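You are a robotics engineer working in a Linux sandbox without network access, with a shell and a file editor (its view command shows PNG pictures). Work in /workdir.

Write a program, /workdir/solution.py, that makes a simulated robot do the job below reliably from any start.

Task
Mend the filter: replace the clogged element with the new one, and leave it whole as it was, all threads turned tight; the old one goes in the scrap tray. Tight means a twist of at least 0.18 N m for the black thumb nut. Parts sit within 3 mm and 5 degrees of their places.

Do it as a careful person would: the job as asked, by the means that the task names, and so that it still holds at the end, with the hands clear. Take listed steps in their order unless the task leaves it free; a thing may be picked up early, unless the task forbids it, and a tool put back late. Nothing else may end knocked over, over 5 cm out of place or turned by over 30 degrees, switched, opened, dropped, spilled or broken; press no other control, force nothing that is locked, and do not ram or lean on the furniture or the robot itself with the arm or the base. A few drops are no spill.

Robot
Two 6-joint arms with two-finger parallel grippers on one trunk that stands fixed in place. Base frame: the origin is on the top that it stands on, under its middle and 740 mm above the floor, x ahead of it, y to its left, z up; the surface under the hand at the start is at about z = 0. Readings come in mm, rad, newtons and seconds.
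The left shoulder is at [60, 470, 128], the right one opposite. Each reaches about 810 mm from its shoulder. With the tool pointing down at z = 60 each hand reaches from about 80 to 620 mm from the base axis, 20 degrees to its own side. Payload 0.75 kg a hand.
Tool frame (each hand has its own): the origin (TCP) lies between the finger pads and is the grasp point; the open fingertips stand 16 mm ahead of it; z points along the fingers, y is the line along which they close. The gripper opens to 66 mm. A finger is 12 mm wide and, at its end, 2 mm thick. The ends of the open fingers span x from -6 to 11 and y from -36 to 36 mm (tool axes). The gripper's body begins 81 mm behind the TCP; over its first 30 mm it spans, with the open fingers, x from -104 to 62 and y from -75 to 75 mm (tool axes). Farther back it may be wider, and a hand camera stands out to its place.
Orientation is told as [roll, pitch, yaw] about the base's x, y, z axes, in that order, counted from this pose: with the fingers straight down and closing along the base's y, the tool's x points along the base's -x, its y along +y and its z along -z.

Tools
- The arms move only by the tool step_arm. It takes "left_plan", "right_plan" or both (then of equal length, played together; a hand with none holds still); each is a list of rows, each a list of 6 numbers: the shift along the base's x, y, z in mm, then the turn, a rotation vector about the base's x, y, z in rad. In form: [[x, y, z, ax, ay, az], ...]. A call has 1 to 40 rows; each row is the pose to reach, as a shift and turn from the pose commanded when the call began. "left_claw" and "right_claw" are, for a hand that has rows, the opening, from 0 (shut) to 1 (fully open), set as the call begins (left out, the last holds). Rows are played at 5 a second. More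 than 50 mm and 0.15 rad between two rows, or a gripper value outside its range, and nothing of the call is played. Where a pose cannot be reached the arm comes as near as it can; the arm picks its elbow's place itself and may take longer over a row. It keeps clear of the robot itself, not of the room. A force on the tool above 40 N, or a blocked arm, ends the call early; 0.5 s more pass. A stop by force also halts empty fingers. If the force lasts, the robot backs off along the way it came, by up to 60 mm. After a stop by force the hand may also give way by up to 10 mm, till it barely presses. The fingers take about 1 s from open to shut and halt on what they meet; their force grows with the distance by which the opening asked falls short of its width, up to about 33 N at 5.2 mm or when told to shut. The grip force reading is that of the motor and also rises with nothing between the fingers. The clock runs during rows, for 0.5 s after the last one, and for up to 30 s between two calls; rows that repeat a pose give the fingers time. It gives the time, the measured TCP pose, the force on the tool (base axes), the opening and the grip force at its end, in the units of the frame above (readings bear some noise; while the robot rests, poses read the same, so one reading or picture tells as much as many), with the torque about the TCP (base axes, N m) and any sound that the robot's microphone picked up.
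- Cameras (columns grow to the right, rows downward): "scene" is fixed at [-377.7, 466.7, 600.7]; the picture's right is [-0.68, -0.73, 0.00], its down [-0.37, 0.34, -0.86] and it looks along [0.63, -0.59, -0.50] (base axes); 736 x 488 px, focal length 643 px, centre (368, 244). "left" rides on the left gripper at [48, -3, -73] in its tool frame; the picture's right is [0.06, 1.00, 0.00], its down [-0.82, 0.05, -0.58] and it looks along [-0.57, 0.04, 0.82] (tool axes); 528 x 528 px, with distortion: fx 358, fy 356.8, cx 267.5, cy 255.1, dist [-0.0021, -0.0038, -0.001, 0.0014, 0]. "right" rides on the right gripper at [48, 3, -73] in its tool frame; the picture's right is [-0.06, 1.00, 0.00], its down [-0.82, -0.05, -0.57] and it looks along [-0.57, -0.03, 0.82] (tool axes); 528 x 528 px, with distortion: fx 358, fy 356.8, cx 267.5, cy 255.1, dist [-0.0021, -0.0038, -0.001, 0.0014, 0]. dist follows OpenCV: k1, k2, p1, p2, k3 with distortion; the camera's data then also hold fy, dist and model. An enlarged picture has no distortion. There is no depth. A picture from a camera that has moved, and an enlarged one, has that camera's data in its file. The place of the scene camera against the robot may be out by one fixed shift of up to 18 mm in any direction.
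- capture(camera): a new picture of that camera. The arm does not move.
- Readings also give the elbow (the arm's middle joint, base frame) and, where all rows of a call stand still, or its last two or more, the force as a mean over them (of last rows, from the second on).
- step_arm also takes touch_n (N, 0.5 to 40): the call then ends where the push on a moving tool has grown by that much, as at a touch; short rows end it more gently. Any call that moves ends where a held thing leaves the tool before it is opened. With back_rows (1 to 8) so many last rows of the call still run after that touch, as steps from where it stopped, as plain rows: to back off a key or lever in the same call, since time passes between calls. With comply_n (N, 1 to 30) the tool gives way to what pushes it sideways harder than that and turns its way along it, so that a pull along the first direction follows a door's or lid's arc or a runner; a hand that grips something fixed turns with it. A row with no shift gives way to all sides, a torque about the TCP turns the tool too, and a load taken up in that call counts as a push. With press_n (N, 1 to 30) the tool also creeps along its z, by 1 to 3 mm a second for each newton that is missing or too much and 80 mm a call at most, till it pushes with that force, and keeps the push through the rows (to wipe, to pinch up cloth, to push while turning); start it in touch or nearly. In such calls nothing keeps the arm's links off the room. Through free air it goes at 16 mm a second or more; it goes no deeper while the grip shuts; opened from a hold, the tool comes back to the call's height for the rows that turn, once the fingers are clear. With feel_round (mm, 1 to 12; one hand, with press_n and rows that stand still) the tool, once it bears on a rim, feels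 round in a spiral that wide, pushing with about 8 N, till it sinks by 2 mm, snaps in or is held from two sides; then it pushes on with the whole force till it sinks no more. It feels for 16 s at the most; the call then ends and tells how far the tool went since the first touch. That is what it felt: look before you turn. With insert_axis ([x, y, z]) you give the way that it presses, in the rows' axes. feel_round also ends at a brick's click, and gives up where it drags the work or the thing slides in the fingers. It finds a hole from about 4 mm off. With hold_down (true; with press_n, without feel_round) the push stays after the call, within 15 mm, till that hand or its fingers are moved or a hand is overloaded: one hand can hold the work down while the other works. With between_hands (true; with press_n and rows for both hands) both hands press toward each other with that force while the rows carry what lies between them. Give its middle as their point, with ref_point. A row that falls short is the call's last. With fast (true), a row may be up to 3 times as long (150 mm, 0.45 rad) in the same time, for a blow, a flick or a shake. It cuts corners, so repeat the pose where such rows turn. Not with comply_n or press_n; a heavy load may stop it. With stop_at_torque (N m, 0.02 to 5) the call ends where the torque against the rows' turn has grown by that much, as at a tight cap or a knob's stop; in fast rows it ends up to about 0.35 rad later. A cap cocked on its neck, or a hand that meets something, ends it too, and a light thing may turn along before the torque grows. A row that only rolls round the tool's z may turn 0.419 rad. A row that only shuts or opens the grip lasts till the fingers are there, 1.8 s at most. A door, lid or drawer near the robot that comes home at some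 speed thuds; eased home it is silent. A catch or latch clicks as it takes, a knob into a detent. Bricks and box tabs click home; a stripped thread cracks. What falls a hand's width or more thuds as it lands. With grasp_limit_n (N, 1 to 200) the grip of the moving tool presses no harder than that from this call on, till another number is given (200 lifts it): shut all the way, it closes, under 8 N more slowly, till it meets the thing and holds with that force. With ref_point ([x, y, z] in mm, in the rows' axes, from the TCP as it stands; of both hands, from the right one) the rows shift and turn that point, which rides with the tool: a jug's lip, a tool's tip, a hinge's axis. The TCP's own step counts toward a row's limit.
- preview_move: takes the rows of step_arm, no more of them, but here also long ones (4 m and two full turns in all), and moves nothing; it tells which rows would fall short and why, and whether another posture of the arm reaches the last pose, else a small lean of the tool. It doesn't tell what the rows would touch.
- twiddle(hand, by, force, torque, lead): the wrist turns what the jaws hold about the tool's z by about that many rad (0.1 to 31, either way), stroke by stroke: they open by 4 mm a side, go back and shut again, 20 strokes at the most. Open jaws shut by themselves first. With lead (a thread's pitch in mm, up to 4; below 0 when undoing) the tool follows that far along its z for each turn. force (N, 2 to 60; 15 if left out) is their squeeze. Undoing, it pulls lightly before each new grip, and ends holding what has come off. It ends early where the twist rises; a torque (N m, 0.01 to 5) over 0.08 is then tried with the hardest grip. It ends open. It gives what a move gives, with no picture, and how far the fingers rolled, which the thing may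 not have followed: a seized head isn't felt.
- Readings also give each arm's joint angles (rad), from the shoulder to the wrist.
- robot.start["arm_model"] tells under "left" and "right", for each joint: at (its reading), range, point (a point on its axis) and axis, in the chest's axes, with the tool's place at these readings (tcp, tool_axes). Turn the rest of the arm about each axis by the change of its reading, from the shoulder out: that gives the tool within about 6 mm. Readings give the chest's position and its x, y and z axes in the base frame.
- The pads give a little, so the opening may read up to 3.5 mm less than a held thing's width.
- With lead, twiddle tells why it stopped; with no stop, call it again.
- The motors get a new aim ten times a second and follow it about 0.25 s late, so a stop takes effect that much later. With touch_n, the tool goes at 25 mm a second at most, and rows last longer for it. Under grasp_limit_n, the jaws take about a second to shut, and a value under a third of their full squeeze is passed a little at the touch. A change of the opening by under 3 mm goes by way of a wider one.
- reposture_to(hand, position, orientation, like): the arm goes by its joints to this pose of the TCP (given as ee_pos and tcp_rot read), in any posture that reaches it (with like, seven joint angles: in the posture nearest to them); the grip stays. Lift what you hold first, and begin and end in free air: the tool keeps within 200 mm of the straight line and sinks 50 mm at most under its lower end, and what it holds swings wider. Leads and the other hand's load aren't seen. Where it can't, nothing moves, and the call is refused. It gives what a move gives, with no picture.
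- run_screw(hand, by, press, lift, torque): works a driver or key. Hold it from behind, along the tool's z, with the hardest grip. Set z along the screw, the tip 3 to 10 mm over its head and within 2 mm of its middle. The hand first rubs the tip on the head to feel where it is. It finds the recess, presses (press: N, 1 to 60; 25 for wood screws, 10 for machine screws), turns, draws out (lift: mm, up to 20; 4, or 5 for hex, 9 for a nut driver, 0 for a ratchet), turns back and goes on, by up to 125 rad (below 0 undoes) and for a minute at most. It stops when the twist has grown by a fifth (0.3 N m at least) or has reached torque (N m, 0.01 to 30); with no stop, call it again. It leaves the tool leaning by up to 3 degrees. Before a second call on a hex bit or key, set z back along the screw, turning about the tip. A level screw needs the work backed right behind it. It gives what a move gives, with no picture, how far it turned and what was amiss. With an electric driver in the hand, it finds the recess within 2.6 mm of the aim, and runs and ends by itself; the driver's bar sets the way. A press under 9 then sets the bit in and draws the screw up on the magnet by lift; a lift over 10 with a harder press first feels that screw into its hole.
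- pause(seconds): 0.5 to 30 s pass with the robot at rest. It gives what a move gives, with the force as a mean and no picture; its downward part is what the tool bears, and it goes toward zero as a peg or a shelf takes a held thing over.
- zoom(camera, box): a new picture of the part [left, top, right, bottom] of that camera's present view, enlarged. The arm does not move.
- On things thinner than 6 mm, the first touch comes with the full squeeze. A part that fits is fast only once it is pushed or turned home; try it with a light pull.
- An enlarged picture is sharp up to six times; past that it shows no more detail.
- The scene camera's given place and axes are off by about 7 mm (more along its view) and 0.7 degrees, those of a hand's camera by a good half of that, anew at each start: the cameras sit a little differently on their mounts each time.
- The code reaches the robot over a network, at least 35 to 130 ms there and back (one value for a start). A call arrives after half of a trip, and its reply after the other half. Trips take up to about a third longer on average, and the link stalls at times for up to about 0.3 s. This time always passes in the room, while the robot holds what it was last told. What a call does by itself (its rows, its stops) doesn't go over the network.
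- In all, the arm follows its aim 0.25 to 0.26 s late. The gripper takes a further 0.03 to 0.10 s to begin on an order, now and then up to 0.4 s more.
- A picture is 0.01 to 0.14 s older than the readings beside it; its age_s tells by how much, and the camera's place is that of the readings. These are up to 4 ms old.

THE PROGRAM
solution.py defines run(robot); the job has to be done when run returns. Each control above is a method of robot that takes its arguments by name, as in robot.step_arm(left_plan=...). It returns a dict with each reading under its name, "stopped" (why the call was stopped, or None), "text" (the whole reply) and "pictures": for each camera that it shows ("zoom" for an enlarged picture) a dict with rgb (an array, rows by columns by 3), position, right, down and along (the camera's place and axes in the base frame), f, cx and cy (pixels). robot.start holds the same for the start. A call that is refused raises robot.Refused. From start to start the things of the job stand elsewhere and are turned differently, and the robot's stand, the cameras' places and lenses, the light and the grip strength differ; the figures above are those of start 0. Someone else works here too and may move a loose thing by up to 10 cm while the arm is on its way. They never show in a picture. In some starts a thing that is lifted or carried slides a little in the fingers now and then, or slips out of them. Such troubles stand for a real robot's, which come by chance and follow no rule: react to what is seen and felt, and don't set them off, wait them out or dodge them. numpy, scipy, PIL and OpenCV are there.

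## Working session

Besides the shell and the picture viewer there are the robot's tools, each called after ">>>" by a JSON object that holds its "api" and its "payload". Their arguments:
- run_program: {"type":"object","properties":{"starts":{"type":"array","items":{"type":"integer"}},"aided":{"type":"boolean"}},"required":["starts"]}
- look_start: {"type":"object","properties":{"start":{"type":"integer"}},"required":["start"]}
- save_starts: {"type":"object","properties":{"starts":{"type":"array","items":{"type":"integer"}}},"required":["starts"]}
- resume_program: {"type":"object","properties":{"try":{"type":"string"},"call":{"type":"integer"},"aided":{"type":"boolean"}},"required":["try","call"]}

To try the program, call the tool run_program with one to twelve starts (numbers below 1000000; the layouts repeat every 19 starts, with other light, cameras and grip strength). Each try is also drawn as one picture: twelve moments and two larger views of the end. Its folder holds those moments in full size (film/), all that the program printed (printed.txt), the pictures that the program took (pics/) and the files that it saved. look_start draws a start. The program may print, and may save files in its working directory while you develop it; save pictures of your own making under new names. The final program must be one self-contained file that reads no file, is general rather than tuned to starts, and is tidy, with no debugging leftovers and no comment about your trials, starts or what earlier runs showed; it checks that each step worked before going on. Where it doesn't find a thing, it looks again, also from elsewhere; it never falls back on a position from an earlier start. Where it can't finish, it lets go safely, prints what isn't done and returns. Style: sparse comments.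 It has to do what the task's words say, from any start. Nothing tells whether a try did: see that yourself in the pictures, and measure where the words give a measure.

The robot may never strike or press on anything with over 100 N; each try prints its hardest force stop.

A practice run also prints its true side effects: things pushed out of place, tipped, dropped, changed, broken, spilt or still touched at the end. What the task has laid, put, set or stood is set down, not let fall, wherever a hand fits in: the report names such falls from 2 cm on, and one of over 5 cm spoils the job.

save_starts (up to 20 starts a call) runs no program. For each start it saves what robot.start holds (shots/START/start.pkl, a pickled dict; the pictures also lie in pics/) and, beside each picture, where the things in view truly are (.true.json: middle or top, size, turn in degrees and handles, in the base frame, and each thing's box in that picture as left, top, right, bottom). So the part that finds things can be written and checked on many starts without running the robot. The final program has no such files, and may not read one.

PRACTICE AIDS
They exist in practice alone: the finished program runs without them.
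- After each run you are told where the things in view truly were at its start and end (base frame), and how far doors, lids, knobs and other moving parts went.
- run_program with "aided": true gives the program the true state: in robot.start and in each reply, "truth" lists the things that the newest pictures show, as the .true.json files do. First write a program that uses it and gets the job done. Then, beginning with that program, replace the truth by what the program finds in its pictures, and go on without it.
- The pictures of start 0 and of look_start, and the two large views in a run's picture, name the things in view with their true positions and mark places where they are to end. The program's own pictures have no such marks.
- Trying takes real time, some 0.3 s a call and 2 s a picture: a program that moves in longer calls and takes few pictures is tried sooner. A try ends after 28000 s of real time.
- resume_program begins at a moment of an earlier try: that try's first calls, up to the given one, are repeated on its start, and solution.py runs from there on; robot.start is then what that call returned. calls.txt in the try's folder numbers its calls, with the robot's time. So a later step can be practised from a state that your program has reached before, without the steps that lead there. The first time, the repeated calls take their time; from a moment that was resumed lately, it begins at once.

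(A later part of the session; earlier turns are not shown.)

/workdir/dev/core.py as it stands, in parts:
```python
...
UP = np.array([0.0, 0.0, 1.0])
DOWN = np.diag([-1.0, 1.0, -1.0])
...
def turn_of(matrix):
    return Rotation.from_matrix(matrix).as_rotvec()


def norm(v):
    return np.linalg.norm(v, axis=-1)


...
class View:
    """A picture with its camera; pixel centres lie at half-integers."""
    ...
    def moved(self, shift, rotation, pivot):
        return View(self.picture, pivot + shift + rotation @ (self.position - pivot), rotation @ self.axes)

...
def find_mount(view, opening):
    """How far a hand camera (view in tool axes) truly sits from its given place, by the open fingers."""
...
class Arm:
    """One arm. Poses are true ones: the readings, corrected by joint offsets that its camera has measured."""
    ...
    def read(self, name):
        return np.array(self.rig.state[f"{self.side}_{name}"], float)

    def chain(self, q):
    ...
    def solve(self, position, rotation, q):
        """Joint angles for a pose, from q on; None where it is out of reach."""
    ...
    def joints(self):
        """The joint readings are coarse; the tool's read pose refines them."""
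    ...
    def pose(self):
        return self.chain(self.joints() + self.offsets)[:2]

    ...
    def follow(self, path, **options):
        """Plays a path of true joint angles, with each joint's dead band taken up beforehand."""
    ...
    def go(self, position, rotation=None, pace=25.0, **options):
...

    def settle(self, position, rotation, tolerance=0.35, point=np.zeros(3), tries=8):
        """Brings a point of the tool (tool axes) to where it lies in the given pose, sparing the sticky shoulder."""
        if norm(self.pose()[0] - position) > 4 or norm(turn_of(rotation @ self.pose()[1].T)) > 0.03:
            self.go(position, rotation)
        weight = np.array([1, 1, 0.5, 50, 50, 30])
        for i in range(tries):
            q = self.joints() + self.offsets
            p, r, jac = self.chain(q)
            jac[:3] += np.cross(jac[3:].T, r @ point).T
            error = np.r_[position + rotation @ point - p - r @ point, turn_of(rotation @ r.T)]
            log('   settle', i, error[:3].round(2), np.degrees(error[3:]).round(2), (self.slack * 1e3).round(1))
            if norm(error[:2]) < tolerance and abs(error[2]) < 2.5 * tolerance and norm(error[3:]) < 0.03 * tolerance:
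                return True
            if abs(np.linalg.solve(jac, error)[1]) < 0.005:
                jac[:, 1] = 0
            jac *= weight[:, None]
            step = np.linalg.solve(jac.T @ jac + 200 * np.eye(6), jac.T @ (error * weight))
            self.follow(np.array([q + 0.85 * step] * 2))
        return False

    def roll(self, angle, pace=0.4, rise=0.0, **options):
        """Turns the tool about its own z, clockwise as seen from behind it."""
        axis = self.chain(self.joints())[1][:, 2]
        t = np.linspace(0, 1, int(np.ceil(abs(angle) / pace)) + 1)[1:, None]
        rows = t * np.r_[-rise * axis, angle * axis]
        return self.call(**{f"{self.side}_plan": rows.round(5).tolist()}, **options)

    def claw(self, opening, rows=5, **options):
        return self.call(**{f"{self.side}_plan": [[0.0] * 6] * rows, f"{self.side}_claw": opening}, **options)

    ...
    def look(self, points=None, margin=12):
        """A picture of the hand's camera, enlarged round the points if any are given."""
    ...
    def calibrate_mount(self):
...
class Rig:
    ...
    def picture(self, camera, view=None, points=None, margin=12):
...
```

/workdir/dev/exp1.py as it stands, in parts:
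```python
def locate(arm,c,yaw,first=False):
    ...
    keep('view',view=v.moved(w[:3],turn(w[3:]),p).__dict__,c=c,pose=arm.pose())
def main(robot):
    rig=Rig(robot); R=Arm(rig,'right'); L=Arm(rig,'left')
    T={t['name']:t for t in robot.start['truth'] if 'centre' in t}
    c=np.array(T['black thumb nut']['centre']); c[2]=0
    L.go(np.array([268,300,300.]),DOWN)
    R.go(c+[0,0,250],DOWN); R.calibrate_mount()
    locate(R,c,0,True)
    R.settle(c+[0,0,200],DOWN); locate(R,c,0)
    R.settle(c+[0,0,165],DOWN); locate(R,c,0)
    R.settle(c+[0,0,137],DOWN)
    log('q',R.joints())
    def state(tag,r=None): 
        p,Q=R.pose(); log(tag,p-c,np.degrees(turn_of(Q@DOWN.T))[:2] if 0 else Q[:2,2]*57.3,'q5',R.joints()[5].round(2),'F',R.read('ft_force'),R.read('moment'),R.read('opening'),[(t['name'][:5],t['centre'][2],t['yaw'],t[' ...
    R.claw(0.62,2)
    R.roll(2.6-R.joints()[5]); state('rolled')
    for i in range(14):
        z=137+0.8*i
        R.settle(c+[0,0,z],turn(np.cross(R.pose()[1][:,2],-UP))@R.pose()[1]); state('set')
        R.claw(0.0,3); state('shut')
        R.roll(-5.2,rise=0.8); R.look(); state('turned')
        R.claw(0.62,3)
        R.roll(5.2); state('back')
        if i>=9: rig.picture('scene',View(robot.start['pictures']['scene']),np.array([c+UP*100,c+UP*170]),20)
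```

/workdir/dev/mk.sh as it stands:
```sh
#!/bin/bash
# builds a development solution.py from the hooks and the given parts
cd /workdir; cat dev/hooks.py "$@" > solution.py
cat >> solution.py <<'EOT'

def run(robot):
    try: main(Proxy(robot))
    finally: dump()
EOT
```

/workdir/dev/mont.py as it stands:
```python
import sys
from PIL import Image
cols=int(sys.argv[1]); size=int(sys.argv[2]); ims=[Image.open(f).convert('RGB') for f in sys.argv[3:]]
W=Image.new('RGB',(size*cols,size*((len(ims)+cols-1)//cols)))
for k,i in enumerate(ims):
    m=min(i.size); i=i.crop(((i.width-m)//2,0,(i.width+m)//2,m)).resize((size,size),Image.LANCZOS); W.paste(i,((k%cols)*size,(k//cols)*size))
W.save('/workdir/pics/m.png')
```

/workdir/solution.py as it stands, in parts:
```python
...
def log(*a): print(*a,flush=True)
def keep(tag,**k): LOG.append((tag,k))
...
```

View /workdir/start0/pics/000_scene.png

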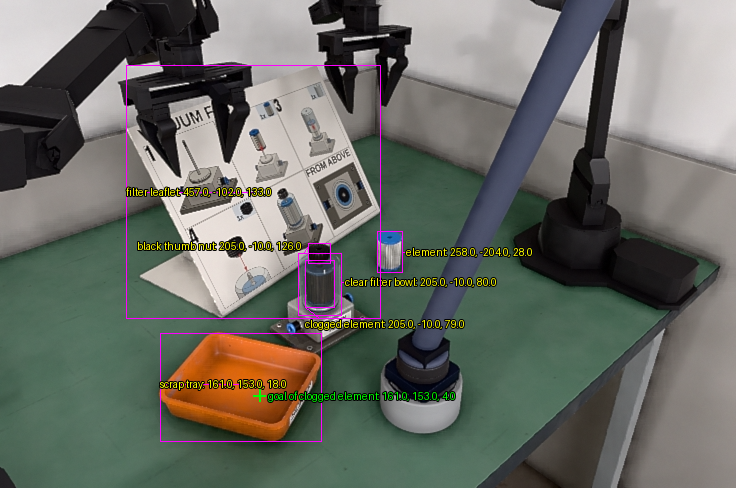

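View /workdir/start0/pics/000_right.png

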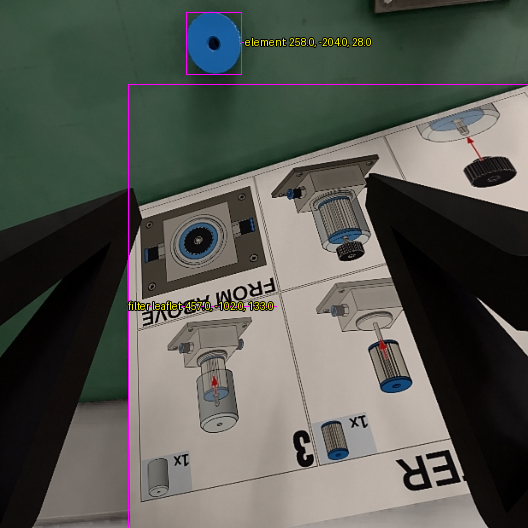

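```bash
cd /workdir; sed -n 95,160p runs/007_start0/calls.txt | cut -c1-200; cat shots/0/pics/*scene*.true.json | head -c 3000; tail -30 runs/007_start0/printed.txt | cut -c1-260
```

```text
95 112.7 s step_arm
96 115.9 s step_arm
97 116.8 s step_arm
98 117.8 s step_arm
99 118.7 s step_arm
100 119.7 s step_arm
101 120.7 s step_arm
102 121.6 s step_arm
103 122.6 s step_arm
104 123.6 s step_arm
105 124.6 s step_arm
106 126.1 s step_arm
107 129.3 s step_arm
108 129.3 s capture
109 130.7 s step_arm
110 133.9 s step_arm
111 134.6 s step_arm
112 135.6 s step_arm
113 136.6 s step_arm
114 137.9 s step_arm
115 141.1 s step_arm
116 141.1 s capture
117 142.5 s step_arm
118 145.6 s step_arm
119 146.4 s step_arm
120 147.3 s step_arm
121 148.3 s step_arm
122 149.3 s step_arm
123 150.8 s step_arm
124 154.0 s step_arm
125 154.0 s capture
126 155.4 s step_arm
127 158.6 s step_arm
128 159.3 s step_arm
129 160.3 s step_arm
130 161.2 s step_arm
131 162.2 s step_arm
132 163.2 s step_arm
133 164.1 s step_arm
134 165.1 s step_arm
135 166.0 s step_arm
136 167.0 s step_arm
137 168.3 s step_arm
138 171.5 s step_arm
139 171.5 s capture
140 172.9 s step_arm
141 176.1 s step_arm
142 176.8 s step_arm
143 178.0 s step_arm
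144 178.9 s step_arm
145 179.9 s step_arm
146 180.9 s step_arm
147 181.8 s step_arm
148 182.8 s step_arm
149 183.7 s step_arm
150 184.7 s step_arm
151 186.4 s step_arm
152 189.6 s step_arm
153 189.7 s capture
154 191.0 s step_arm
155 194.3 s step_arm
156 194.3 s zoom
157 195.1 s step_arm
158 196.1 s step_arm
159 197.0 s step_arm
160 198.0 s step_arm
{"time_s": 0.0, "things": [{"name": "element", "centre": [258.0, -204.0, 28.0], "size": [39.0, 39.0, 56.0], "yaw": 82.0, "tilt": 0, "foot_top_z": [0.0, 56.0], "box": [377, 231, 402, 272]}, {"name": "clear filter bowl", "centre": [205.0, -10.0, 80.0], "size": [57.0, 57.0, 72.0], "yaw": -90.0, "tilt": 0, "foot_top_z": [44.0, 116.0], "box": [298, 253, 341, 315]}, {"name": "black thumb nut", "centre": [205.0, -10.0, 126.0], "size": [29.0, 29.0, 19.0], "yaw": -90.0, "tilt": 0, "foot_top_z": [116.0, 135.0], "box": [308, 243, 330, 263]}, {"name": "clogged element", "centre": [205.0, -10.0, 79.0], "size": [39.0, 39.0, 56.0], "yaw": -90.0, "tilt": 0, "foot_top_z": [51.0, 107.0], "box": [305, 260, 334, 307]}, {"name": "scrap tray", "top": [161.0, 153.0, 4.0], "size": [114.0, 144.0], "yaw": -62.0}, {"name": "filter leaflet", "centre": [457.0, -102.0, 133.0], "size": [420.0, 193.0, 265.0], "yaw": -79.0, "tilt": 0, "foot_top_z": [0.0, 265.0], "box": [126, 65, 380, 318]}, {"name": "scrap tray", "centre": [161.0, 153.0, 18.0], "size": [130.0, 160.0, 35.0], "yaw": -62.0, "tilt": 0, "foot_top_z": [0.0, 35.0], "box": [160, 333, 321, 441]}]}   settle 1 [-0.87  0.72 -5.67] [-0.84  0.06  0.37] [ 1.5 12.   1.7 -1.   1.  -1. ]
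   settle 2 [ 0.14  0.33 -5.11] [-0.74  0.14  0.19] [ 1.5 12.  -5.  -1.   1.  -1. ]
   settle 3 [ 0.05 -0.03  0.27] [-0.16 -0.03 -0.05] [ 1.5 10.9 -5.  -1.   1.   1. ]
set [ -0.05   0.03 145.53] [-0.04  0.16] q5 2.49 F [ 0.1 -4.1  1.3] [ 0.11  0.01 -0.01] 40.6 [('clear', 80.0, -90.0, 0), ('black', 131.0, -52.0, 0)] None 215.8
shut [  1.56  -0.63 144.72] [ 0.13 -0.1 ] q5 2.49 F [-1.2 -7.7  0.4] [ 0.25 -0.04  0.01] 28.7 [('clear', 80.0, -90.0, 0), ('black', 132.0, -55.0, 0)] None 217.2
turned [  0.07   0.6  145.1 ] [ 0.69 -0.94] q5 -2.69 F [2.9 8.3 8.2] [-0.15  0.   -0.02] 28.7 [('clear', 80.0, -90.0, 0), ('black', 132.0, -117.0, 1)] None 220.4
back [ -0.99   0.79 139.06] [-0.69 -1.87] q5 2.48 F [1.9 7.8 1.3] [-0.1   0.08 -0.05] 40.7 [('clear', 80.0, -90.0, 0), ('black', 131.0, -117.0, 0)] None 225.0
   settle 0 [-0.6   2.32 -4.18] [-0.52  0.07  0.29] [ 1.5  4.  -5.  -1.   1.  -1. ]
   settle 1 [-1.53  1.66 -3.09] [-0.73  0.26  0.32] [ 1.5 12.  -5.  -0.1  1.  -1. ]
   settle 2 [-0.89  1.04 -1.98] [-0.24  0.22  0.15] [ 1.5 12.  -4.6  1.  -1.  -1. ]
   settle 3 [ 0.92  0.67 -0.6 ] [0.05 0.01 0.  ] [-0.2 12.  -5.   1.  -1.  -1. ]
   settle 4 [1.01 0.39 1.35] [-0.01  0.02 -0.02] [-1.5 11.2  1.4  1.   0.6 -1. ]
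   settle 5 [ 0.81  0.44 -0.36] [0.06 0.01 0.01] [-1.5 10.7 -2.4  1.  -1.  -1. ]
   settle 6 [0.16 0.05 0.1 ] [-0.09  0.03  0.07] [-1.5 10.5  4.8  0.9 -0.6 -1. ]
set [ -0.16  -0.05 146.5 ] [0.03 0.09] q5 2.48 F [0.8 3.3 2.9] [-0.22  0.02 -0.02] 40.7 [('clear', 80.0, -90.0, 0), ('black', 131.0, -117.0, 0)] None 231.5
shut [  2.02  -0.57 146.53] [-0.05  0.15] q5 2.48 F [0.8 0.6 4.3] [-0.09 -0.03 -0.02] 28.4 [('clear', 80.0, -90.0, 0), ('black', 131.0, -120.0, 0)] None 232.9
turned [  0.3    0.78 146.85] [ 0.4  -0.54] q5 -2.7 F [3.8 9.  8.3] [-0.16  0.04  0.  ] 28.4 [('clear', 80.0, -90.0, 0), ('black', 132.0, 178.0, 1)] None 236.1
back [ -0.3    0.62 143.42] [-0.63 -1.34] q5 2.47 F [2.2 6.9 2.9] [-0.19  0.08 -0.03] 41.0 [('clear', 80.0, -90.0, 0), ('black', 131.0, 178.0, 0)] None 240.7
   settle 0 [-0.51  0.44 -5.52] [-0.6   0.33  0.26] [-1.2 -0.2  4.5  1.  -0.4 -1. ]
   settle 1 [-0.42  0.09 -5.03] [-0.7   0.35  0.25] [-1.1 12.   3.2  1.   1.  -1. ]
   settle 2 [-0.52 -0.03 -2.99] [-0.47  0.27  0.25] [-0.9 12.  -5.   1.   1.  -1. ]
   settle 3 [-0.17 -0.32 -1.04] [-0.33  0.02  0.3 ] [-0.1 12.  -5.  -1.   1.  -1. ]
   settle 4 [0.18 0.19 2.58] [ 0.1  -0.13  0.  ] [ 1.5  7.   3.9 -1.  -1.   0.9]
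   settle 5 [0.5  0.75 1.64] [ 0.55 -0.28 -0.3 ] [ 1.5  3.4 -3.3 -1.  -1.   1. ]
   settle 6 [ 0.08 -0.37  1.46] [ 0.17 -0.15 -0.3 ] [  1.5 -12.    5.   -1.    0.3   1. ]
   settle 7 [ 0.27 -0.    0.75] [ 0.31 -0.2  -0.02] [  1.5 -12.   -5.   -1.    1.   -0.2]
set [ -0.27   0.   146.65] [-0.2  -0.31] q5 2.47 F [-0.3 -2.  -4.6] [ 0.23 -0.08  0.02] 41.0 [('clear', 80.0, -90.0, 0), ('black', 131.0, 178.0, 0)] None 248.2
shut [  1.29   0.35 147.91] [-0.01 -0.15] q5 2.47 F [2.  2.2 0.3] [ 0.08 -0.03  0.05] 28.4 [('clear', 80.0, -90.0, 0), ('black', 132.0, 175.0, 0)] None 249.6
turned [  5.64   5.84 148.09] [ 2.15 -0.67] q5 -2.65 F [ 6.3 24.6  0.6] [-0.04 -0.06 -0.5 ] 27.8 [('clear', 80.0, -90.0, 0), ('black', 132.0, 73.0, 0)] None 252.8
back [ -0.08   2.7  148.17] [-0.42 -2.06] q5 2.47 F [ 3.8 13.6  2.1] [-0.24  0.06 -0.03] 41.6 [('clear', 80.0, -90.0, 0), ('black', 132.0, 73.0, 0)] None 257.4
```

```bash
cd /workdir; python - <<'E'
s=open('dev/core.py').read()
a=s.index("    def settle("); b=s.index("    def roll(")
s=s[:a]+'''    def settle(self, position, rotation, tolerance=0.4, point=np.zeros(3), height=1.5, tries=8):
        """Brings a point of the tool (tool axes) to where it lies in the given pose; the wrist does the last bit."""
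        if norm(self.pose()[0] - position) > 4 or norm(turn_of(rotation @ self.pose()[1].T)) > 0.03:
            self.go(position, rotation)
        weight = np.array([1, 1, 0.5, 50, 50, 30])
        for i in range(tries):
            q = self.joints() + self.offsets
            p, r, jac = self.chain(q)
            jac[:3] += np.cross(jac[3:].T, r @ point).T
            error = np.r_[position + rotation @ point - p - r @ point, turn_of(rotation @ r.T)]
            log('   settle', i, error[:3].round(2), np.degrees(error[3:]).round(2), (self.slack * 1e3).round(1))
            near = abs(error[2]) < height and norm(error[3:5]) < 0.02 and norm(error[:2]) < 2.5
            if near and norm(error[:2]) < tolerance:
                return True
            if near:
                step = np.zeros(6)
                step[3:5] = np.linalg.solve(jac[:2, 3:5], error[:2])
            else:
                if abs(np.linalg.solve(jac, error)[1]) < 0.004:
                    jac[:, 1] = 0
                jac *= weight[:, None]
                step = np.linalg.solve(jac.T @ jac + 200 * np.eye(6), jac.T @ (error * weight))
            self.follow(np.array([q + 0.85 * step] * 2))
        return False

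'''+s[b:]
open('dev/core.py','w').write(s)
e=open('dev/exp1.py').read()
open('dev/loc.py','w').write(e[:e.index('def main')])
E
cat > dev/exp3.py <<'E'
def main(robot):
    rig=Rig(robot); R=Arm(rig,'right'); L=Arm(rig,'left')
    c=np.array([205,-10,0.])
    def tr(): return [(t['name'][:5],t['centre'],t['yaw'],t['tilt']) for t in robot.truth if t['name'][:5] in('black','clear','clogg','eleme')]
    def state(tag):
        p,Q=R.pose(); log('#',robot.n,tag,p,Q[:2,2]*57.3,'q5',R.joints()[5].round(2),'F',R.read('ft_force'),R.read('moment'),R.read('opening'),tr(),rig.state['stopped'],rig.state['t'])
    def shot(tag,pts=None,m=10):
        v=R.look(pts,m); keep('view',view=v.__dict__,name=tag,pose=R.pose(),opening=R.read('opening'),truth=robot.truth); state(tag)
    S=View(robot.capture(camera='scene')['pictures']['scene'])
    def scene(p): rig.picture('scene',S,np.array([p-UP*40,p+UP*40]),10); log('scene',robot.n)
    R.go(R.pose()[0]+UP*60,None,right_claw=1.0)
    R.go(c+[0,0,250],DOWN); R.calibrate_mount()
    for o in (.8,.6,.45,.3,.1,0,.45,.8,1):
        R.claw(o,5); v=View(rig.picture('right')); p,r,_=R.chain(R.joints()); v=v.moved(-p,r.T,p)
        log('open',R.read('opening'),find_mount(v,float(R.read('opening'))))
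    locate(R,c,0,True)
    R.settle(c+[0,0,190],DOWN); locate(R,c,0)
    shot('nut on rod',np.array([c+UP*110,c+UP*150]),30)
    R.settle(c+[0,0,134],DOWN); shot('at nut')
    R.claw(0,6); shot('nut gripped')
    R.go(c+[0,0,175],DOWN); shot('nut lifted'); scene(c+UP*140)
    n=np.array([150,-130,0.])
    R.go(n+UP*175,DOWN); R.go(n+UP*40,DOWN); shot('nut low')
    R.go(n+UP*18,DOWN,pace=6); state('low'); 
    R.go(n+UP*10,DOWN,pace=3); shot('nut down')
    R.claw(.7,4); R.go(n+UP*60,DOWN); R.claw(1,2); shot('nut on table')
    R.go(n+UP*190,DOWN); shot('nut on table high')
    R.settle(c+[0,0,190],DOWN); locate(R,c,0); shot('bowl on rod',np.array([c+UP*80,c+UP*135]),30)
    R.settle(c+[0,0,140],DOWN); shot('bowl on rod near')
    R.settle(c+[0,0,104],DOWN); shot('at bowl')
    R.claw(0,6); shot('bowl gripped')
    R.go(c+[0,0,125],DOWN,pace=5); state('pull')
    R.go(c+[0,0,215],DOWN,pace=10); shot('bowl lifted'); scene(c+UP*140); scene(c+UP*80)
    b=np.array([170,-220,0.])
    R.go(b+UP*215,DOWN); R.go(b+UP*85,DOWN); shot('bowl low')
    R.go(b+UP*58,DOWN,pace=3); shot('bowl down')
    R.claw(1,4); R.go(b+UP*110,DOWN); shot('bowl on table')
    R.go(b+UP*190,DOWN); shot('bowl on table high')
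    R.settle(c+[0,0,190],DOWN); locate(R,c,0); shot('element on rod',np.array([c+UP*40,c+UP*135]),30)
    R.settle(c+[0,0,140],DOWN); shot('element near')
    R.settle(c+[0,0,100],DOWN); R.claw(0,6); shot('element gripped')
    R.go(c+[0,0,200],DOWN,pace=10); shot('element lifted'); scene(c+UP*130); scene(c+UP*70)
E
dev/mk.sh dev/core.py dev/loc.py dev/exp3.py; python -c "import ast;ast.parse(open('solution.py').read())"
```

```text
(no output)
```

>>> {"api": "resume_program", "payload": {"try": "007_start0", "call": 141, "aided": true}}

```text
start 0: the program crashed; ended at 200 s after 22 calls; force stops 0; side effects: none; picture: runs/008_start0/film.png
truly, at the start (base frame, mm): element middle [258.0, -204.0, 28.0], turned 82.0 degrees; clear filter bowl middle [205.0, -10.0, 80.0], turned -90.0 degrees; black thumb nut middle [205.0, -10.0, 126.0], turned -90.0 degrees; clogged element middle [205.0, -10.0, 79.0], turned -90.0 degrees; scrap tray top [161.0, 153.0, 4.0], turned -62.0 degrees; filter leaflet middle [457.0, -102.0, 133.0], turned -79.0 degrees; scrap tray middle [161.0, 153.0, 18.0], turned -62.0 degrees
truly, at the end (base frame, mm): element middle [258.0, -204.0, 28.0], turned 82.0 degrees; clear filter bowl middle [205.0, -10.0, 80.0], turned -90.0 degrees; black thumb nut middle [205.0, -10.0, 131.0], turned 72.0 degrees; clogged element middle [205.0, -10.0, 79.0], turned -90.0 degrees; scrap tray top [161.0, 153.0, 4.0], turned -62.0 degrees; scrap tray middle [161.0, 153.0, 18.0], turned -62.0 degrees; filter leaflet middle [457.0, -102.0, 133.0], turned -79.0 degrees
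mount right [ 1.1   4.21 -5.79] 0.7142857142857143
open 52.9 (array([ 0.69,  4.21, -4.89]), np.float64(0.7619047619047619))
open 39.8 (array([ 0.18,  4.02, -2.88]), np.float64(0.75))
open 30.0 (array([-0.  ,  3.82, -2.67]), np.float64(0.6666666666666666))
open 20.2 (array([-0.24,  3.85, -2.42]), np.float64(0.6428571428571429))
open 6.2 (array([-0.45,  4.03, -2.58]), np.float64(0.5357142857142857))
open 0.2 (array([-0.81,  3.77, -1.06]), np.float64(0.38095238095238093))
open 30.1 (array([ 0.11,  3.89, -2.94]), np.float64(0.6666666666666666))
open 53.0 (array([ 0.81,  4.2 , -3.8 ]), np.float64(0.7857142857142857))
open 66.0 (array([ 1.31,  4.3 , -4.29]), np.float64(0.7023809523809523))
Traceback (most recent call last):
  File "solution.py", line 414, in run
    try: main(Proxy(robot))
         ~~~~^^^^^^^^^^^^^^
  File "solution.py", line 385, in main
    locate(R,c,0,True)
    ~~~~~~^^^^^^^^^^^^
  File "solution.py", line 359, in locate
    v=arm.look(np.vstack([pts,c+UP*135]),45 if first else 14)
  File "solution.py", line 327, in look
    nominal = self.rig.robot.start["pictures"][self.side]
              ~~~~~~~~~~~~~~~~~~~~~~~~~~~~~~~~^^^^^^^^^^^
KeyError: 'right'
```

```bash
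cd /workdir; python - <<'E'
s=open('dev/core.py').read()
s=s.replace('''        nominal = self.rig.robot.start["pictures"][self.side]
        view = View(nominal, p''','''        view = View(self.eye.picture, p''')
open('dev/core.py','w').write(s)
E
dev/mk.sh dev/core.py dev/loc.py dev/exp3.py
```

```text
(no output)
```

>>> {"api": "resume_program", "payload": {"try": "007_start0", "call": 141, "aided": true}}

```text
start 0: the program ran to its end; ended at 314 s after 138 calls; force stops 0; side effects: vf clogged is still touched; picture: runs/009_start0/film.png
truly, at the start (base frame, mm): element middle [258.0, -204.0, 28.0], turned 82.0 degrees; clear filter bowl middle [205.0, -10.0, 80.0], turned -90.0 degrees; black thumb nut middle [205.0, -10.0, 126.0], turned -90.0 degrees; clogged element middle [205.0, -10.0, 79.0], turned -90.0 degrees; scrap tray top [161.0, 153.0, 4.0], turned -62.0 degrees; filter leaflet middle [457.0, -102.0, 133.0], turned -79.0 degrees; scrap tray middle [161.0, 153.0, 18.0], turned -62.0 degrees
truly, at the end (base frame, mm): element middle [258.0, -204.0, 28.0], turned 82.0 degrees; clear filter bowl middle [169.0, -222.0, 36.0], turned -89.0 degrees; black thumb nut middle [150.0, -133.0, 10.0], turned 73.0 degrees; clogged element middle [207.0, -10.0, 177.0], turned -89.0 degrees; scrap tray top [161.0, 153.0, 4.0], turned -62.0 degrees; scrap tray middle [161.0, 153.0, 18.0], turned -62.0 degrees; filter leaflet middle [457.0, -102.0, 133.0], turned -79.0 degrees
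5.54 -10.44 191.59] [0.14 0.18] q5 1.22 F [ 1.7  5.7 -0.2] [-0.15  0.01 -0.01] 65.9 [('eleme', [258.0, -204.0, 28.0], 82.0, 0), ('clear', [169.0, -222.0, 36.0], -89.0, 0), ('black', [150.0, -133.0, 10.0], 73.0, 0), ('clogg', [205.0, -10.0, 79.0], -90.0, 0)] None 289.8
   settle 0 [ 1.11  1.28 -3.96] [-0.33 -0.14  0.02] [-0.6 12.   0.5 -1.  -1.   1. ]
   settle 1 [0.84 0.08 0.09] [-0.27 -0.25  0.06] [-0. 12. -5. -1.  1.  1.]
   settle 2 [-0.29  0.47  0.8 ] [-0.06  0.08  0.01] [-0.3 10.5 -5.   1.  -1.   0.9]
   settle 3 [-0.28  0.47  0.89] [-0.05  0.07  0.01] [-0.3 10.4 -5.   1.  -1.   0.9]
   settle 4 [-0.17  0.11  1.64] [-0.03  0.06 -0.01] [-0.6  8.5 -4.5  1.  -1.   0.8]
   settle 5 [-0.2  -0.06  1.6 ] [-0.03  0.06 -0.01] [-0.6  7.9 -5.   1.   1.   1. ]
   settle 6 [-0.2  -0.06  1.6 ] [-0.03  0.06 -0.01] [-0.6  7.9 -5.   1.   1.   1. ]
   settle 7 [-0.09  0.26  1.52] [ 0.06  0.03 -0.01] [-0.6  8.  -5.   1.   1.   1. ]
# 123 element near [204.98 -10.83 138.86] [-0.02 -0.22] q5 1.23 F [-1.8 -7.4 -3.6] [ 0.22 -0.09  0.  ] 65.9 [('eleme', [258.0, -204.0, 28.0], 82.0, 0), ('clear', [169.0, -222.0, 36.0], -89.0, 0), ('black', [150.0, -133.0, 10.0], 73.0, 0), ('clogg', [205.0, -10.0, 79.0], -90.0, 0)] None 299.0
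   settle 0 [ 0.35 -0.51 -4.58] [-0.24 -0.16 -0.09] [ 0.2 12.   5.  -1.  -1.   1. ]
   settle 1 [ 0.62  0.07 -0.77] [-0.17 -0.18 -0.11] [ 0.3 12.   0.5 -1.   1.   1. ]
   settle 2 [0.37 0.65 1.59] [ 0.13 -0.2  -0.1 ] [ 0.7  8.2 -1.3 -1.  -1.   1. ]
   settle 3 [0.35 0.41 2.28] [ 0.2  -0.22 -0.11] [ 1.5  5.9 -5.  -1.   1.   1. ]
   settle 4 [-0.25 -0.06  2.2 ] [ 0.05 -0.06 -0.12] [ 1.5  6.  -5.  -1.   1.   1. ]
   settle 5 [-0.94  0.69  0.37] [0.45 0.11 0.26] [ 1.5  5.3 -3.7  1.  -1.  -1. ]
   settle 6 [-0.58  0.32 -0.16] [0.42 0.09 0.34] [ 0.7  5.1 -1.6  1.  -1.  -1. ]
   settle 7 [ 0.76 -0.2  -0.23] [ 0.29 -0.25  0.39] [ 0.4  5.1 -1.3 -1.  -1.  -0.9]
# 134 element gripped [204.33  -9.53 100.27] [-0.24 -0.25] q5 1.23 F [-2.  -3.9  0.3] [ 0.08 -0.06  0.02] 37.5 [('eleme', [258.0, -204.0, 28.0], 82.0, 0), ('clear', [169.0, -222.0, 36.0], -89.0, 0), ('black', [150.0, -133.0, 10.0], 73.0, 0), ('clogg', [205.0, -11.0, 79.0], -90.0, 0)] None 310.1
# 136 element lifted [206.01  -7.03 198.34] [ 0.14 -0.08] q5 1.23 F [ -3.9 -11.7  -5.6] [ 0.21 -0.07  0.01] 37.5 [('eleme', [258.0, -204.0, 28.0], 82.0, 0), ('clear', [169.0, -222.0, 36.0], -89.0, 0), ('black', [150.0, -133.0, 10.0], 73.0, 0), ('clogg', [207.0, -10.0, 177.0], -89.0, 0)] None 313.8
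scene 137
scene 138
```

```bash
cd /workdir; grep -v settle runs/009_start0/printed.txt | sed "s/('eleme', \[258.0, -204.0, 28.0\], 82.0, 0), //" | cut -c1-280; ls runs/009_start0/pics/*.png
```

```text
mount right [ 1.05  4.13 -5.63] 0.6904761904761905
open 53.0 (array([ 1.17,  4.04, -3.95]), np.float64(0.6785714285714286))
open 40.0 (array([ 0.54,  3.78, -3.19]), np.float64(0.7619047619047619))
open 30.0 (array([-0.01,  3.81, -2.55]), np.float64(0.6547619047619048))
open 20.1 (array([ 0.62,  4.04, -4.06]), np.float64(0.5595238095238095))
open 6.3 (array([ 1.25,  4.36, -7.06]), np.float64(0.4642857142857143))
open 0.2 (array([-0.63,  3.51, -0.98]), np.float64(0.39285714285714285))
open 30.2 (array([ 0.14,  3.82, -2.83]), np.float64(0.6904761904761905))
open 53.1 (array([ 0.99,  4.14, -5.46]), np.float64(0.6428571428571429))
open 65.7 (array([ 0.95,  4.15, -3.81]), np.float64(0.6904761904761905))
locate 4 [-5.06  4.45 -0.84] [ 1.91  2.8  -1.81] 0.37
locate 4 [0.51 0.01 0.04] [ 0.07  0.04 -0.1 ] 0.72
# 34 nut on rod [205.72  -9.57 190.63] [0.18 0.38] q5 1.22 F [2.9 9.6 2.1] [-0.06 -0.02 -0.02] 65.7 [('clear', [205.0, -10.0, 80.0], -90.0, 0), ('black', [205.0, -10.0, 131.0], 72.0, 0), ('clogg', [205.0, -10.0, 79.0], -90.0, 0)] None 209.5
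# 37 at nut [204.97  -9.88 134.82] [-0.14  0.09] q5 1.22 F [-0.3  0.9  3. ] [-0.26 -0.03 -0.02] 65.7 [('clear', [205.0, -10.0, 80.0], -90.0, 0), ('black', [205.0, -10.0, 131.0], 72.0, 0), ('clogg', [205.0, -10.0, 79.0], -90.0, 0)] None 212.1
# 39 nut gripped [202.9   -8.84 133.31] [-0.08  0.11] q5 1.22 F [1.4 2.1 5.1] [-0.06  0.08 -0.01] 28.6 [('clear', [205.0, -10.0, 80.0], -90.0, 0), ('black', [205.0, -10.0, 132.0], 74.0, 0), ('clogg', [205.0, -10.0, 79.0], -90.0, 0)] None 214.5
# 41 nut lifted [206.37 -10.49 173.44] [-0.13  0.05] q5 1.22 F [ 0.3  1.8 -4. ] [ 0.27 -0.02  0.01] 28.6 [('clear', [205.0, -10.0, 80.0], -90.0, 0), ('black', [208.0, -13.0, 172.0], 74.0, 0), ('clogg', [205.0, -10.0, 79.0], -90.0, 0)] None 215.7
scene 42
# 45 nut low [ 150.09 -131.89   40.39] [0.33 0.39] q5 1.27 F [-0.2  1.5  3.2] [-0.22  0.09 -0.05] 28.6 [('clear', [205.0, -10.0, 80.0], -90.0, 0), ('black', [151.0, -131.0, 38.0], 73.0, 1), ('clogg', [205.0, -10.0, 79.0], -90.0, 0)] None 220.3
# 46 low [ 148.42 -134.23   15.08] [-0.2 -0.4] q5 1.27 F [-0.6  1.4  3.1] [-0.24 -0.03  0.01] 28.6 [('clear', [205.0, -10.0, 80.0], -90.0, 0), ('black', [150.0, -134.0, 12.0], 73.0, 0), ('clogg', [205.0, -10.0, 79.0], -90.0, 0)] None 222.2
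# 48 nut down [ 148.71 -134.32   13.35] [-0.24 -0.45] q5 1.27 F [-3.7 -9.8 19.4] [-0.53  0.12 -0.1 ] 28.7 [('clear', [205.0, -10.0, 80.0], -90.0, 0), ('black', [150.0, -134.0, 11.0], 73.0, 1), ('clogg', [205.0, -10.0, 79.0], -90.0, 0)] None 223.5
# 52 nut on table [ 151.7  -136.1    55.67] [-0.23 -1.02] q5 1.27 F [ 0.7  2.2 -3. ] [-0.13  0.08 -0.03] 65.5 [('clear', [205.0, -10.0, 80.0], -90.0, 0), ('black', [150.0, -133.0, 10.0], 73.0, 0), ('clogg', [205.0, -10.0, 79.0], -90.0, 0)] None 227.8
# 54 nut on table high [ 151.87 -128.68  188.48] [ 0.03 -0.37] q5 1.27 F [ 0.3  0.7 -4.5] [ 0.22 -0.06  0.01] 65.5 [('clear', [205.0, -10.0, 80.0], -90.0, 0), ('black', [150.0, -133.0, 10.0], 73.0, 0), ('clogg', [205.0, -10.0, 79.0], -90.0, 0)] None 230.3
locate 4 [ 0.05 -0.04 -0.39] [-0.02  0.04  0.03] 0.87
# 65 bowl on rod [206.21  -9.9  188.78] [-0.3  -0.47] q5 1.22 F [-1.9 -3.6  0. ] [-0.11  0.03  0.01] 65.5 [('clear', [205.0, -10.0, 80.0], -90.0, 0), ('black', [150.0, -133.0, 10.0], 73.0, 0), ('clogg', [205.0, -10.0, 79.0], -90.0, 0)] None 240.1
# 75 bowl on rod near [204.55 -10.23 138.73] [-0.31 -0.39] q5 1.23 F [-1.  -2.8  0.9] [-0.25 -0.01 -0.02] 65.5 [('clear', [205.0, -10.0, 80.0], -90.0, 0), ('black', [150.0, -133.0, 10.0], 73.0, 0), ('clogg', [205.0, -10.0, 79.0], -90.0, 0)] None 249.3
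# 85 at bowl [204.74 -10.53 105.31] [ 0.18 -0.09] q5 1.23 F [ 3.4 10.7 -0.9] [ 0.16 -0.13  0.  ] 65.5 [('clear', [205.0, -10.0, 80.0], -90.0, 0), ('black', [150.0, -133.0, 10.0], 73.0, 0), ('clogg', [205.0, -10.0, 79.0], -90.0, 0)] None 258.2
# 87 bowl gripped [203.9   -9.65 105.14] [0.14 0.41] q5 1.23 F [ 3.4 13.3 -0.4] [-0.06  0.02 -0.02] 56.5 [('clear', [205.0, -11.0, 80.0], -89.0, 1), ('black', [150.0, -133.0, 10.0], 73.0, 0), ('clogg', [205.0, -10.0, 79.0], -90.0, 0)] None 260.4
# 88 pull [205.72 -10.73 123.27] [-0.03 -0.36] q5 1.22 F [-0.4  1.5 -5.1] [ 0.21 -0.12  0.02] 56.5 [('clear', [206.0, -12.0, 99.0], -89.0, 0), ('black', [150.0, -133.0, 10.0], 73.0, 0), ('clogg', [205.0, -10.0, 79.0], -90.0, 0)] None 262.2
# 90 bowl lifted [206.    -8.74 216.4 ] [-0.15 -0.39] q5 1.22 F [ -4.2 -12.7  -5.5] [ 0.24 -0.04  0.05] 56.5 [('clear', [206.0, -12.0, 192.0], -89.0, 0), ('black', [150.0, -133.0, 10.0], 73.0, 0), ('clogg', [205.0, -10.0, 79.0], -90.0, 0)] None 265.5
scene 91
scene 92
# 95 bowl low [ 169.2  -222.87   81.62] [-0.44 -0.55] q5 1.12 F [ 0.5 -0.4  2.4] [-0.09  0.05 -0.02] 56.5 [('clear', [169.0, -223.0, 56.0], -90.0, 1), ('black', [150.0, -133.0, 10.0], 73.0, 0), ('clogg', [205.0, -10.0, 79.0], -90.0, 0)] None 271.2
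# 97 bowl down [ 169.05 -222.46   61.55] [-0.24 -0.17] q5 1.11 F [-2.  -5.1 25.3] [-0.42  0.24 -0.05] 56.5 [('clear', [169.0, -222.0, 36.0], -89.0, 0), ('black', [150.0, -133.0, 10.0], 73.0, 0), ('clogg', [205.0, -10.0, 79.0], -90.0, 0)] None 274.3
# 100 bowl on table [ 170.38 -219.39  109.7 ] [0.03 0.45] q5 1.11 F [ 0.3  0.3 -5. ] [ 0.21 -0.07  0.  ] 65.9 [('clear', [169.0, -222.0, 36.0], -89.0, 0), ('black', [150.0, -133.0, 10.0], 73.0, 0), ('clogg', [205.0, -10.0, 79.0], -90.0, 0)] None 277.2
# 102 bowl on table high [ 169.43 -219.39  189.58] [0.35 0.08] q5 1.12 F [-0.6  0.2 -4.9] [ 0.19 -0.11  0.04] 65.9 [('clear', [169.0, -222.0, 36.0], -89.0, 0), ('black', [150.0, -133.0, 10.0], 73.0, 0), ('clogg', [205.0, -10.0, 79.0], -90.0, 0)] None 278.9
locate 4 [ 0.1  -0.01  0.19] [ 0.06  0.02 -0.03] 0.56
# 113 element on rod [205.54 -10.44 191.59] [0.14 0.18] q5 1.22 F [ 1.7  5.7 -0.2] [-0.15  0.01 -0.01] 65.9 [('clear', [169.0, -222.0, 36.0], -89.0, 0), ('black', [150.0, -133.0, 10.0], 73.0, 0), ('clogg', [205.0, -10.0, 79.0], -90.0, 0)] None 289.8
# 123 element near [204.98 -10.83 138.86] [-0.02 -0.22] q5 1.23 F [-1.8 -7.4 -3.6] [ 0.22 -0.09  0.  ] 65.9 [('clear', [169.0, -222.0, 36.0], -89.0, 0), ('black', [150.0, -133.0, 10.0], 73.0, 0), ('clogg', [205.0, -10.0, 79.0], -90.0, 0)] None 299.0
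# 134 element gripped [204.33  -9.53 100.27] [-0.24 -0.25] q5 1.23 F [-2.  -3.9  0.3] [ 0.08 -0.06  0.02] 37.5 [('clear', [169.0, -222.0, 36.0], -89.0, 0), ('black', [150.0, -133.0, 10.0], 73.0, 0), ('clogg', [205.0, -11.0, 79.0], -90.0, 0)] None 310.1
# 136 element lifted [206.01  -7.03 198.34] [ 0.14 -0.08] q5 1.23 F [ -3.9 -11.7  -5.6] [ 0.21 -0.07  0.01] 37.5 [('clear', [169.0, -222.0, 36.0], -89.0, 0), ('black', [150.0, -133.0, 10.0], 73.0, 0), ('clogg', [207.0, -10.0, 177.0], -89.0, 0)] None 313.8
scene 137
scene 138
runs/009_start0/pics/170_scene.png
runs/009_start0/pics/173_right.png
runs/009_start0/pics/175_right.png
runs/009_start0/pics/178_right.png
runs/009_start0/pics/180_right.png
runs/009_start0/pics/182_right.png
runs/009_start0/pics/184_right.png
runs/009_start0/pics/186_right.png
runs/009_start0/pics/189_right.png
runs/009_start0/pics/191_right.png
runs/009_start0/pics/193_right.png
runs/009_start0/pics/194_zoom.png
runs/009_start0/pics/205_zoom.png
runs/009_start0/pics/206_zoom.png
runs/009_start0/pics/209_right.png
runs/009_start0/pics/211_right.png
runs/009_start0/pics/213_right.png
runs/009_start0/pics/214_zoom.png
runs/009_start0/pics/218_right.png
runs/009_start0/pics/221_right.png
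runs/009_start0/pics/225_right.png
runs/009_start0/pics/228_right.png
runs/009_start0/pics/238_zoom.png
runs/009_start0/pics/239_zoom.png
runs/009_start0/pics/250_right.png
runs/009_start0/pics/261_right.png
runs/009_start0/pics/263_right.png
runs/009_start0/pics/266_right.png
runs/009_start0/pics/267_zoom.png
runs/009_start0/pics/268_zoom.png
runs/009_start0/pics/272_right.png
runs/009_start0/pics/274_right.png
runs/009_start0/pics/277_right.png
runs/009_start0/pics/279_right.png
runs/009_start0/pics/290_zoom.png
runs/009_start0/pics/291_zoom.png
runs/009_start0/pics/302_right.png
runs/009_start0/pics/313_right.png
runs/009_start0/pics/316_right.png
runs/009_start0/pics/317_zoom.png
runs/009_start0/pics/318_zoom.png
```

```bash
cd /workdir/runs/009_start0/pics; python /workdir/dev/mont.py 3 528 206_zoom.png 209_right.png 211_right.png 213_right.png 214_zoom.png 218_right.png 225_right.png 228_right.png 239_zoom.png; cp /workdir/pics/m.png /workdir/pics/m1.png; python /workdir/dev/mont.py 3 528 250_right.png 263_right.png 266_right.png 267_zoom.png 277_right.png 291_zoom.png 313_right.png 316_right.png 318_zoom.png
```

```text
(no output)
```

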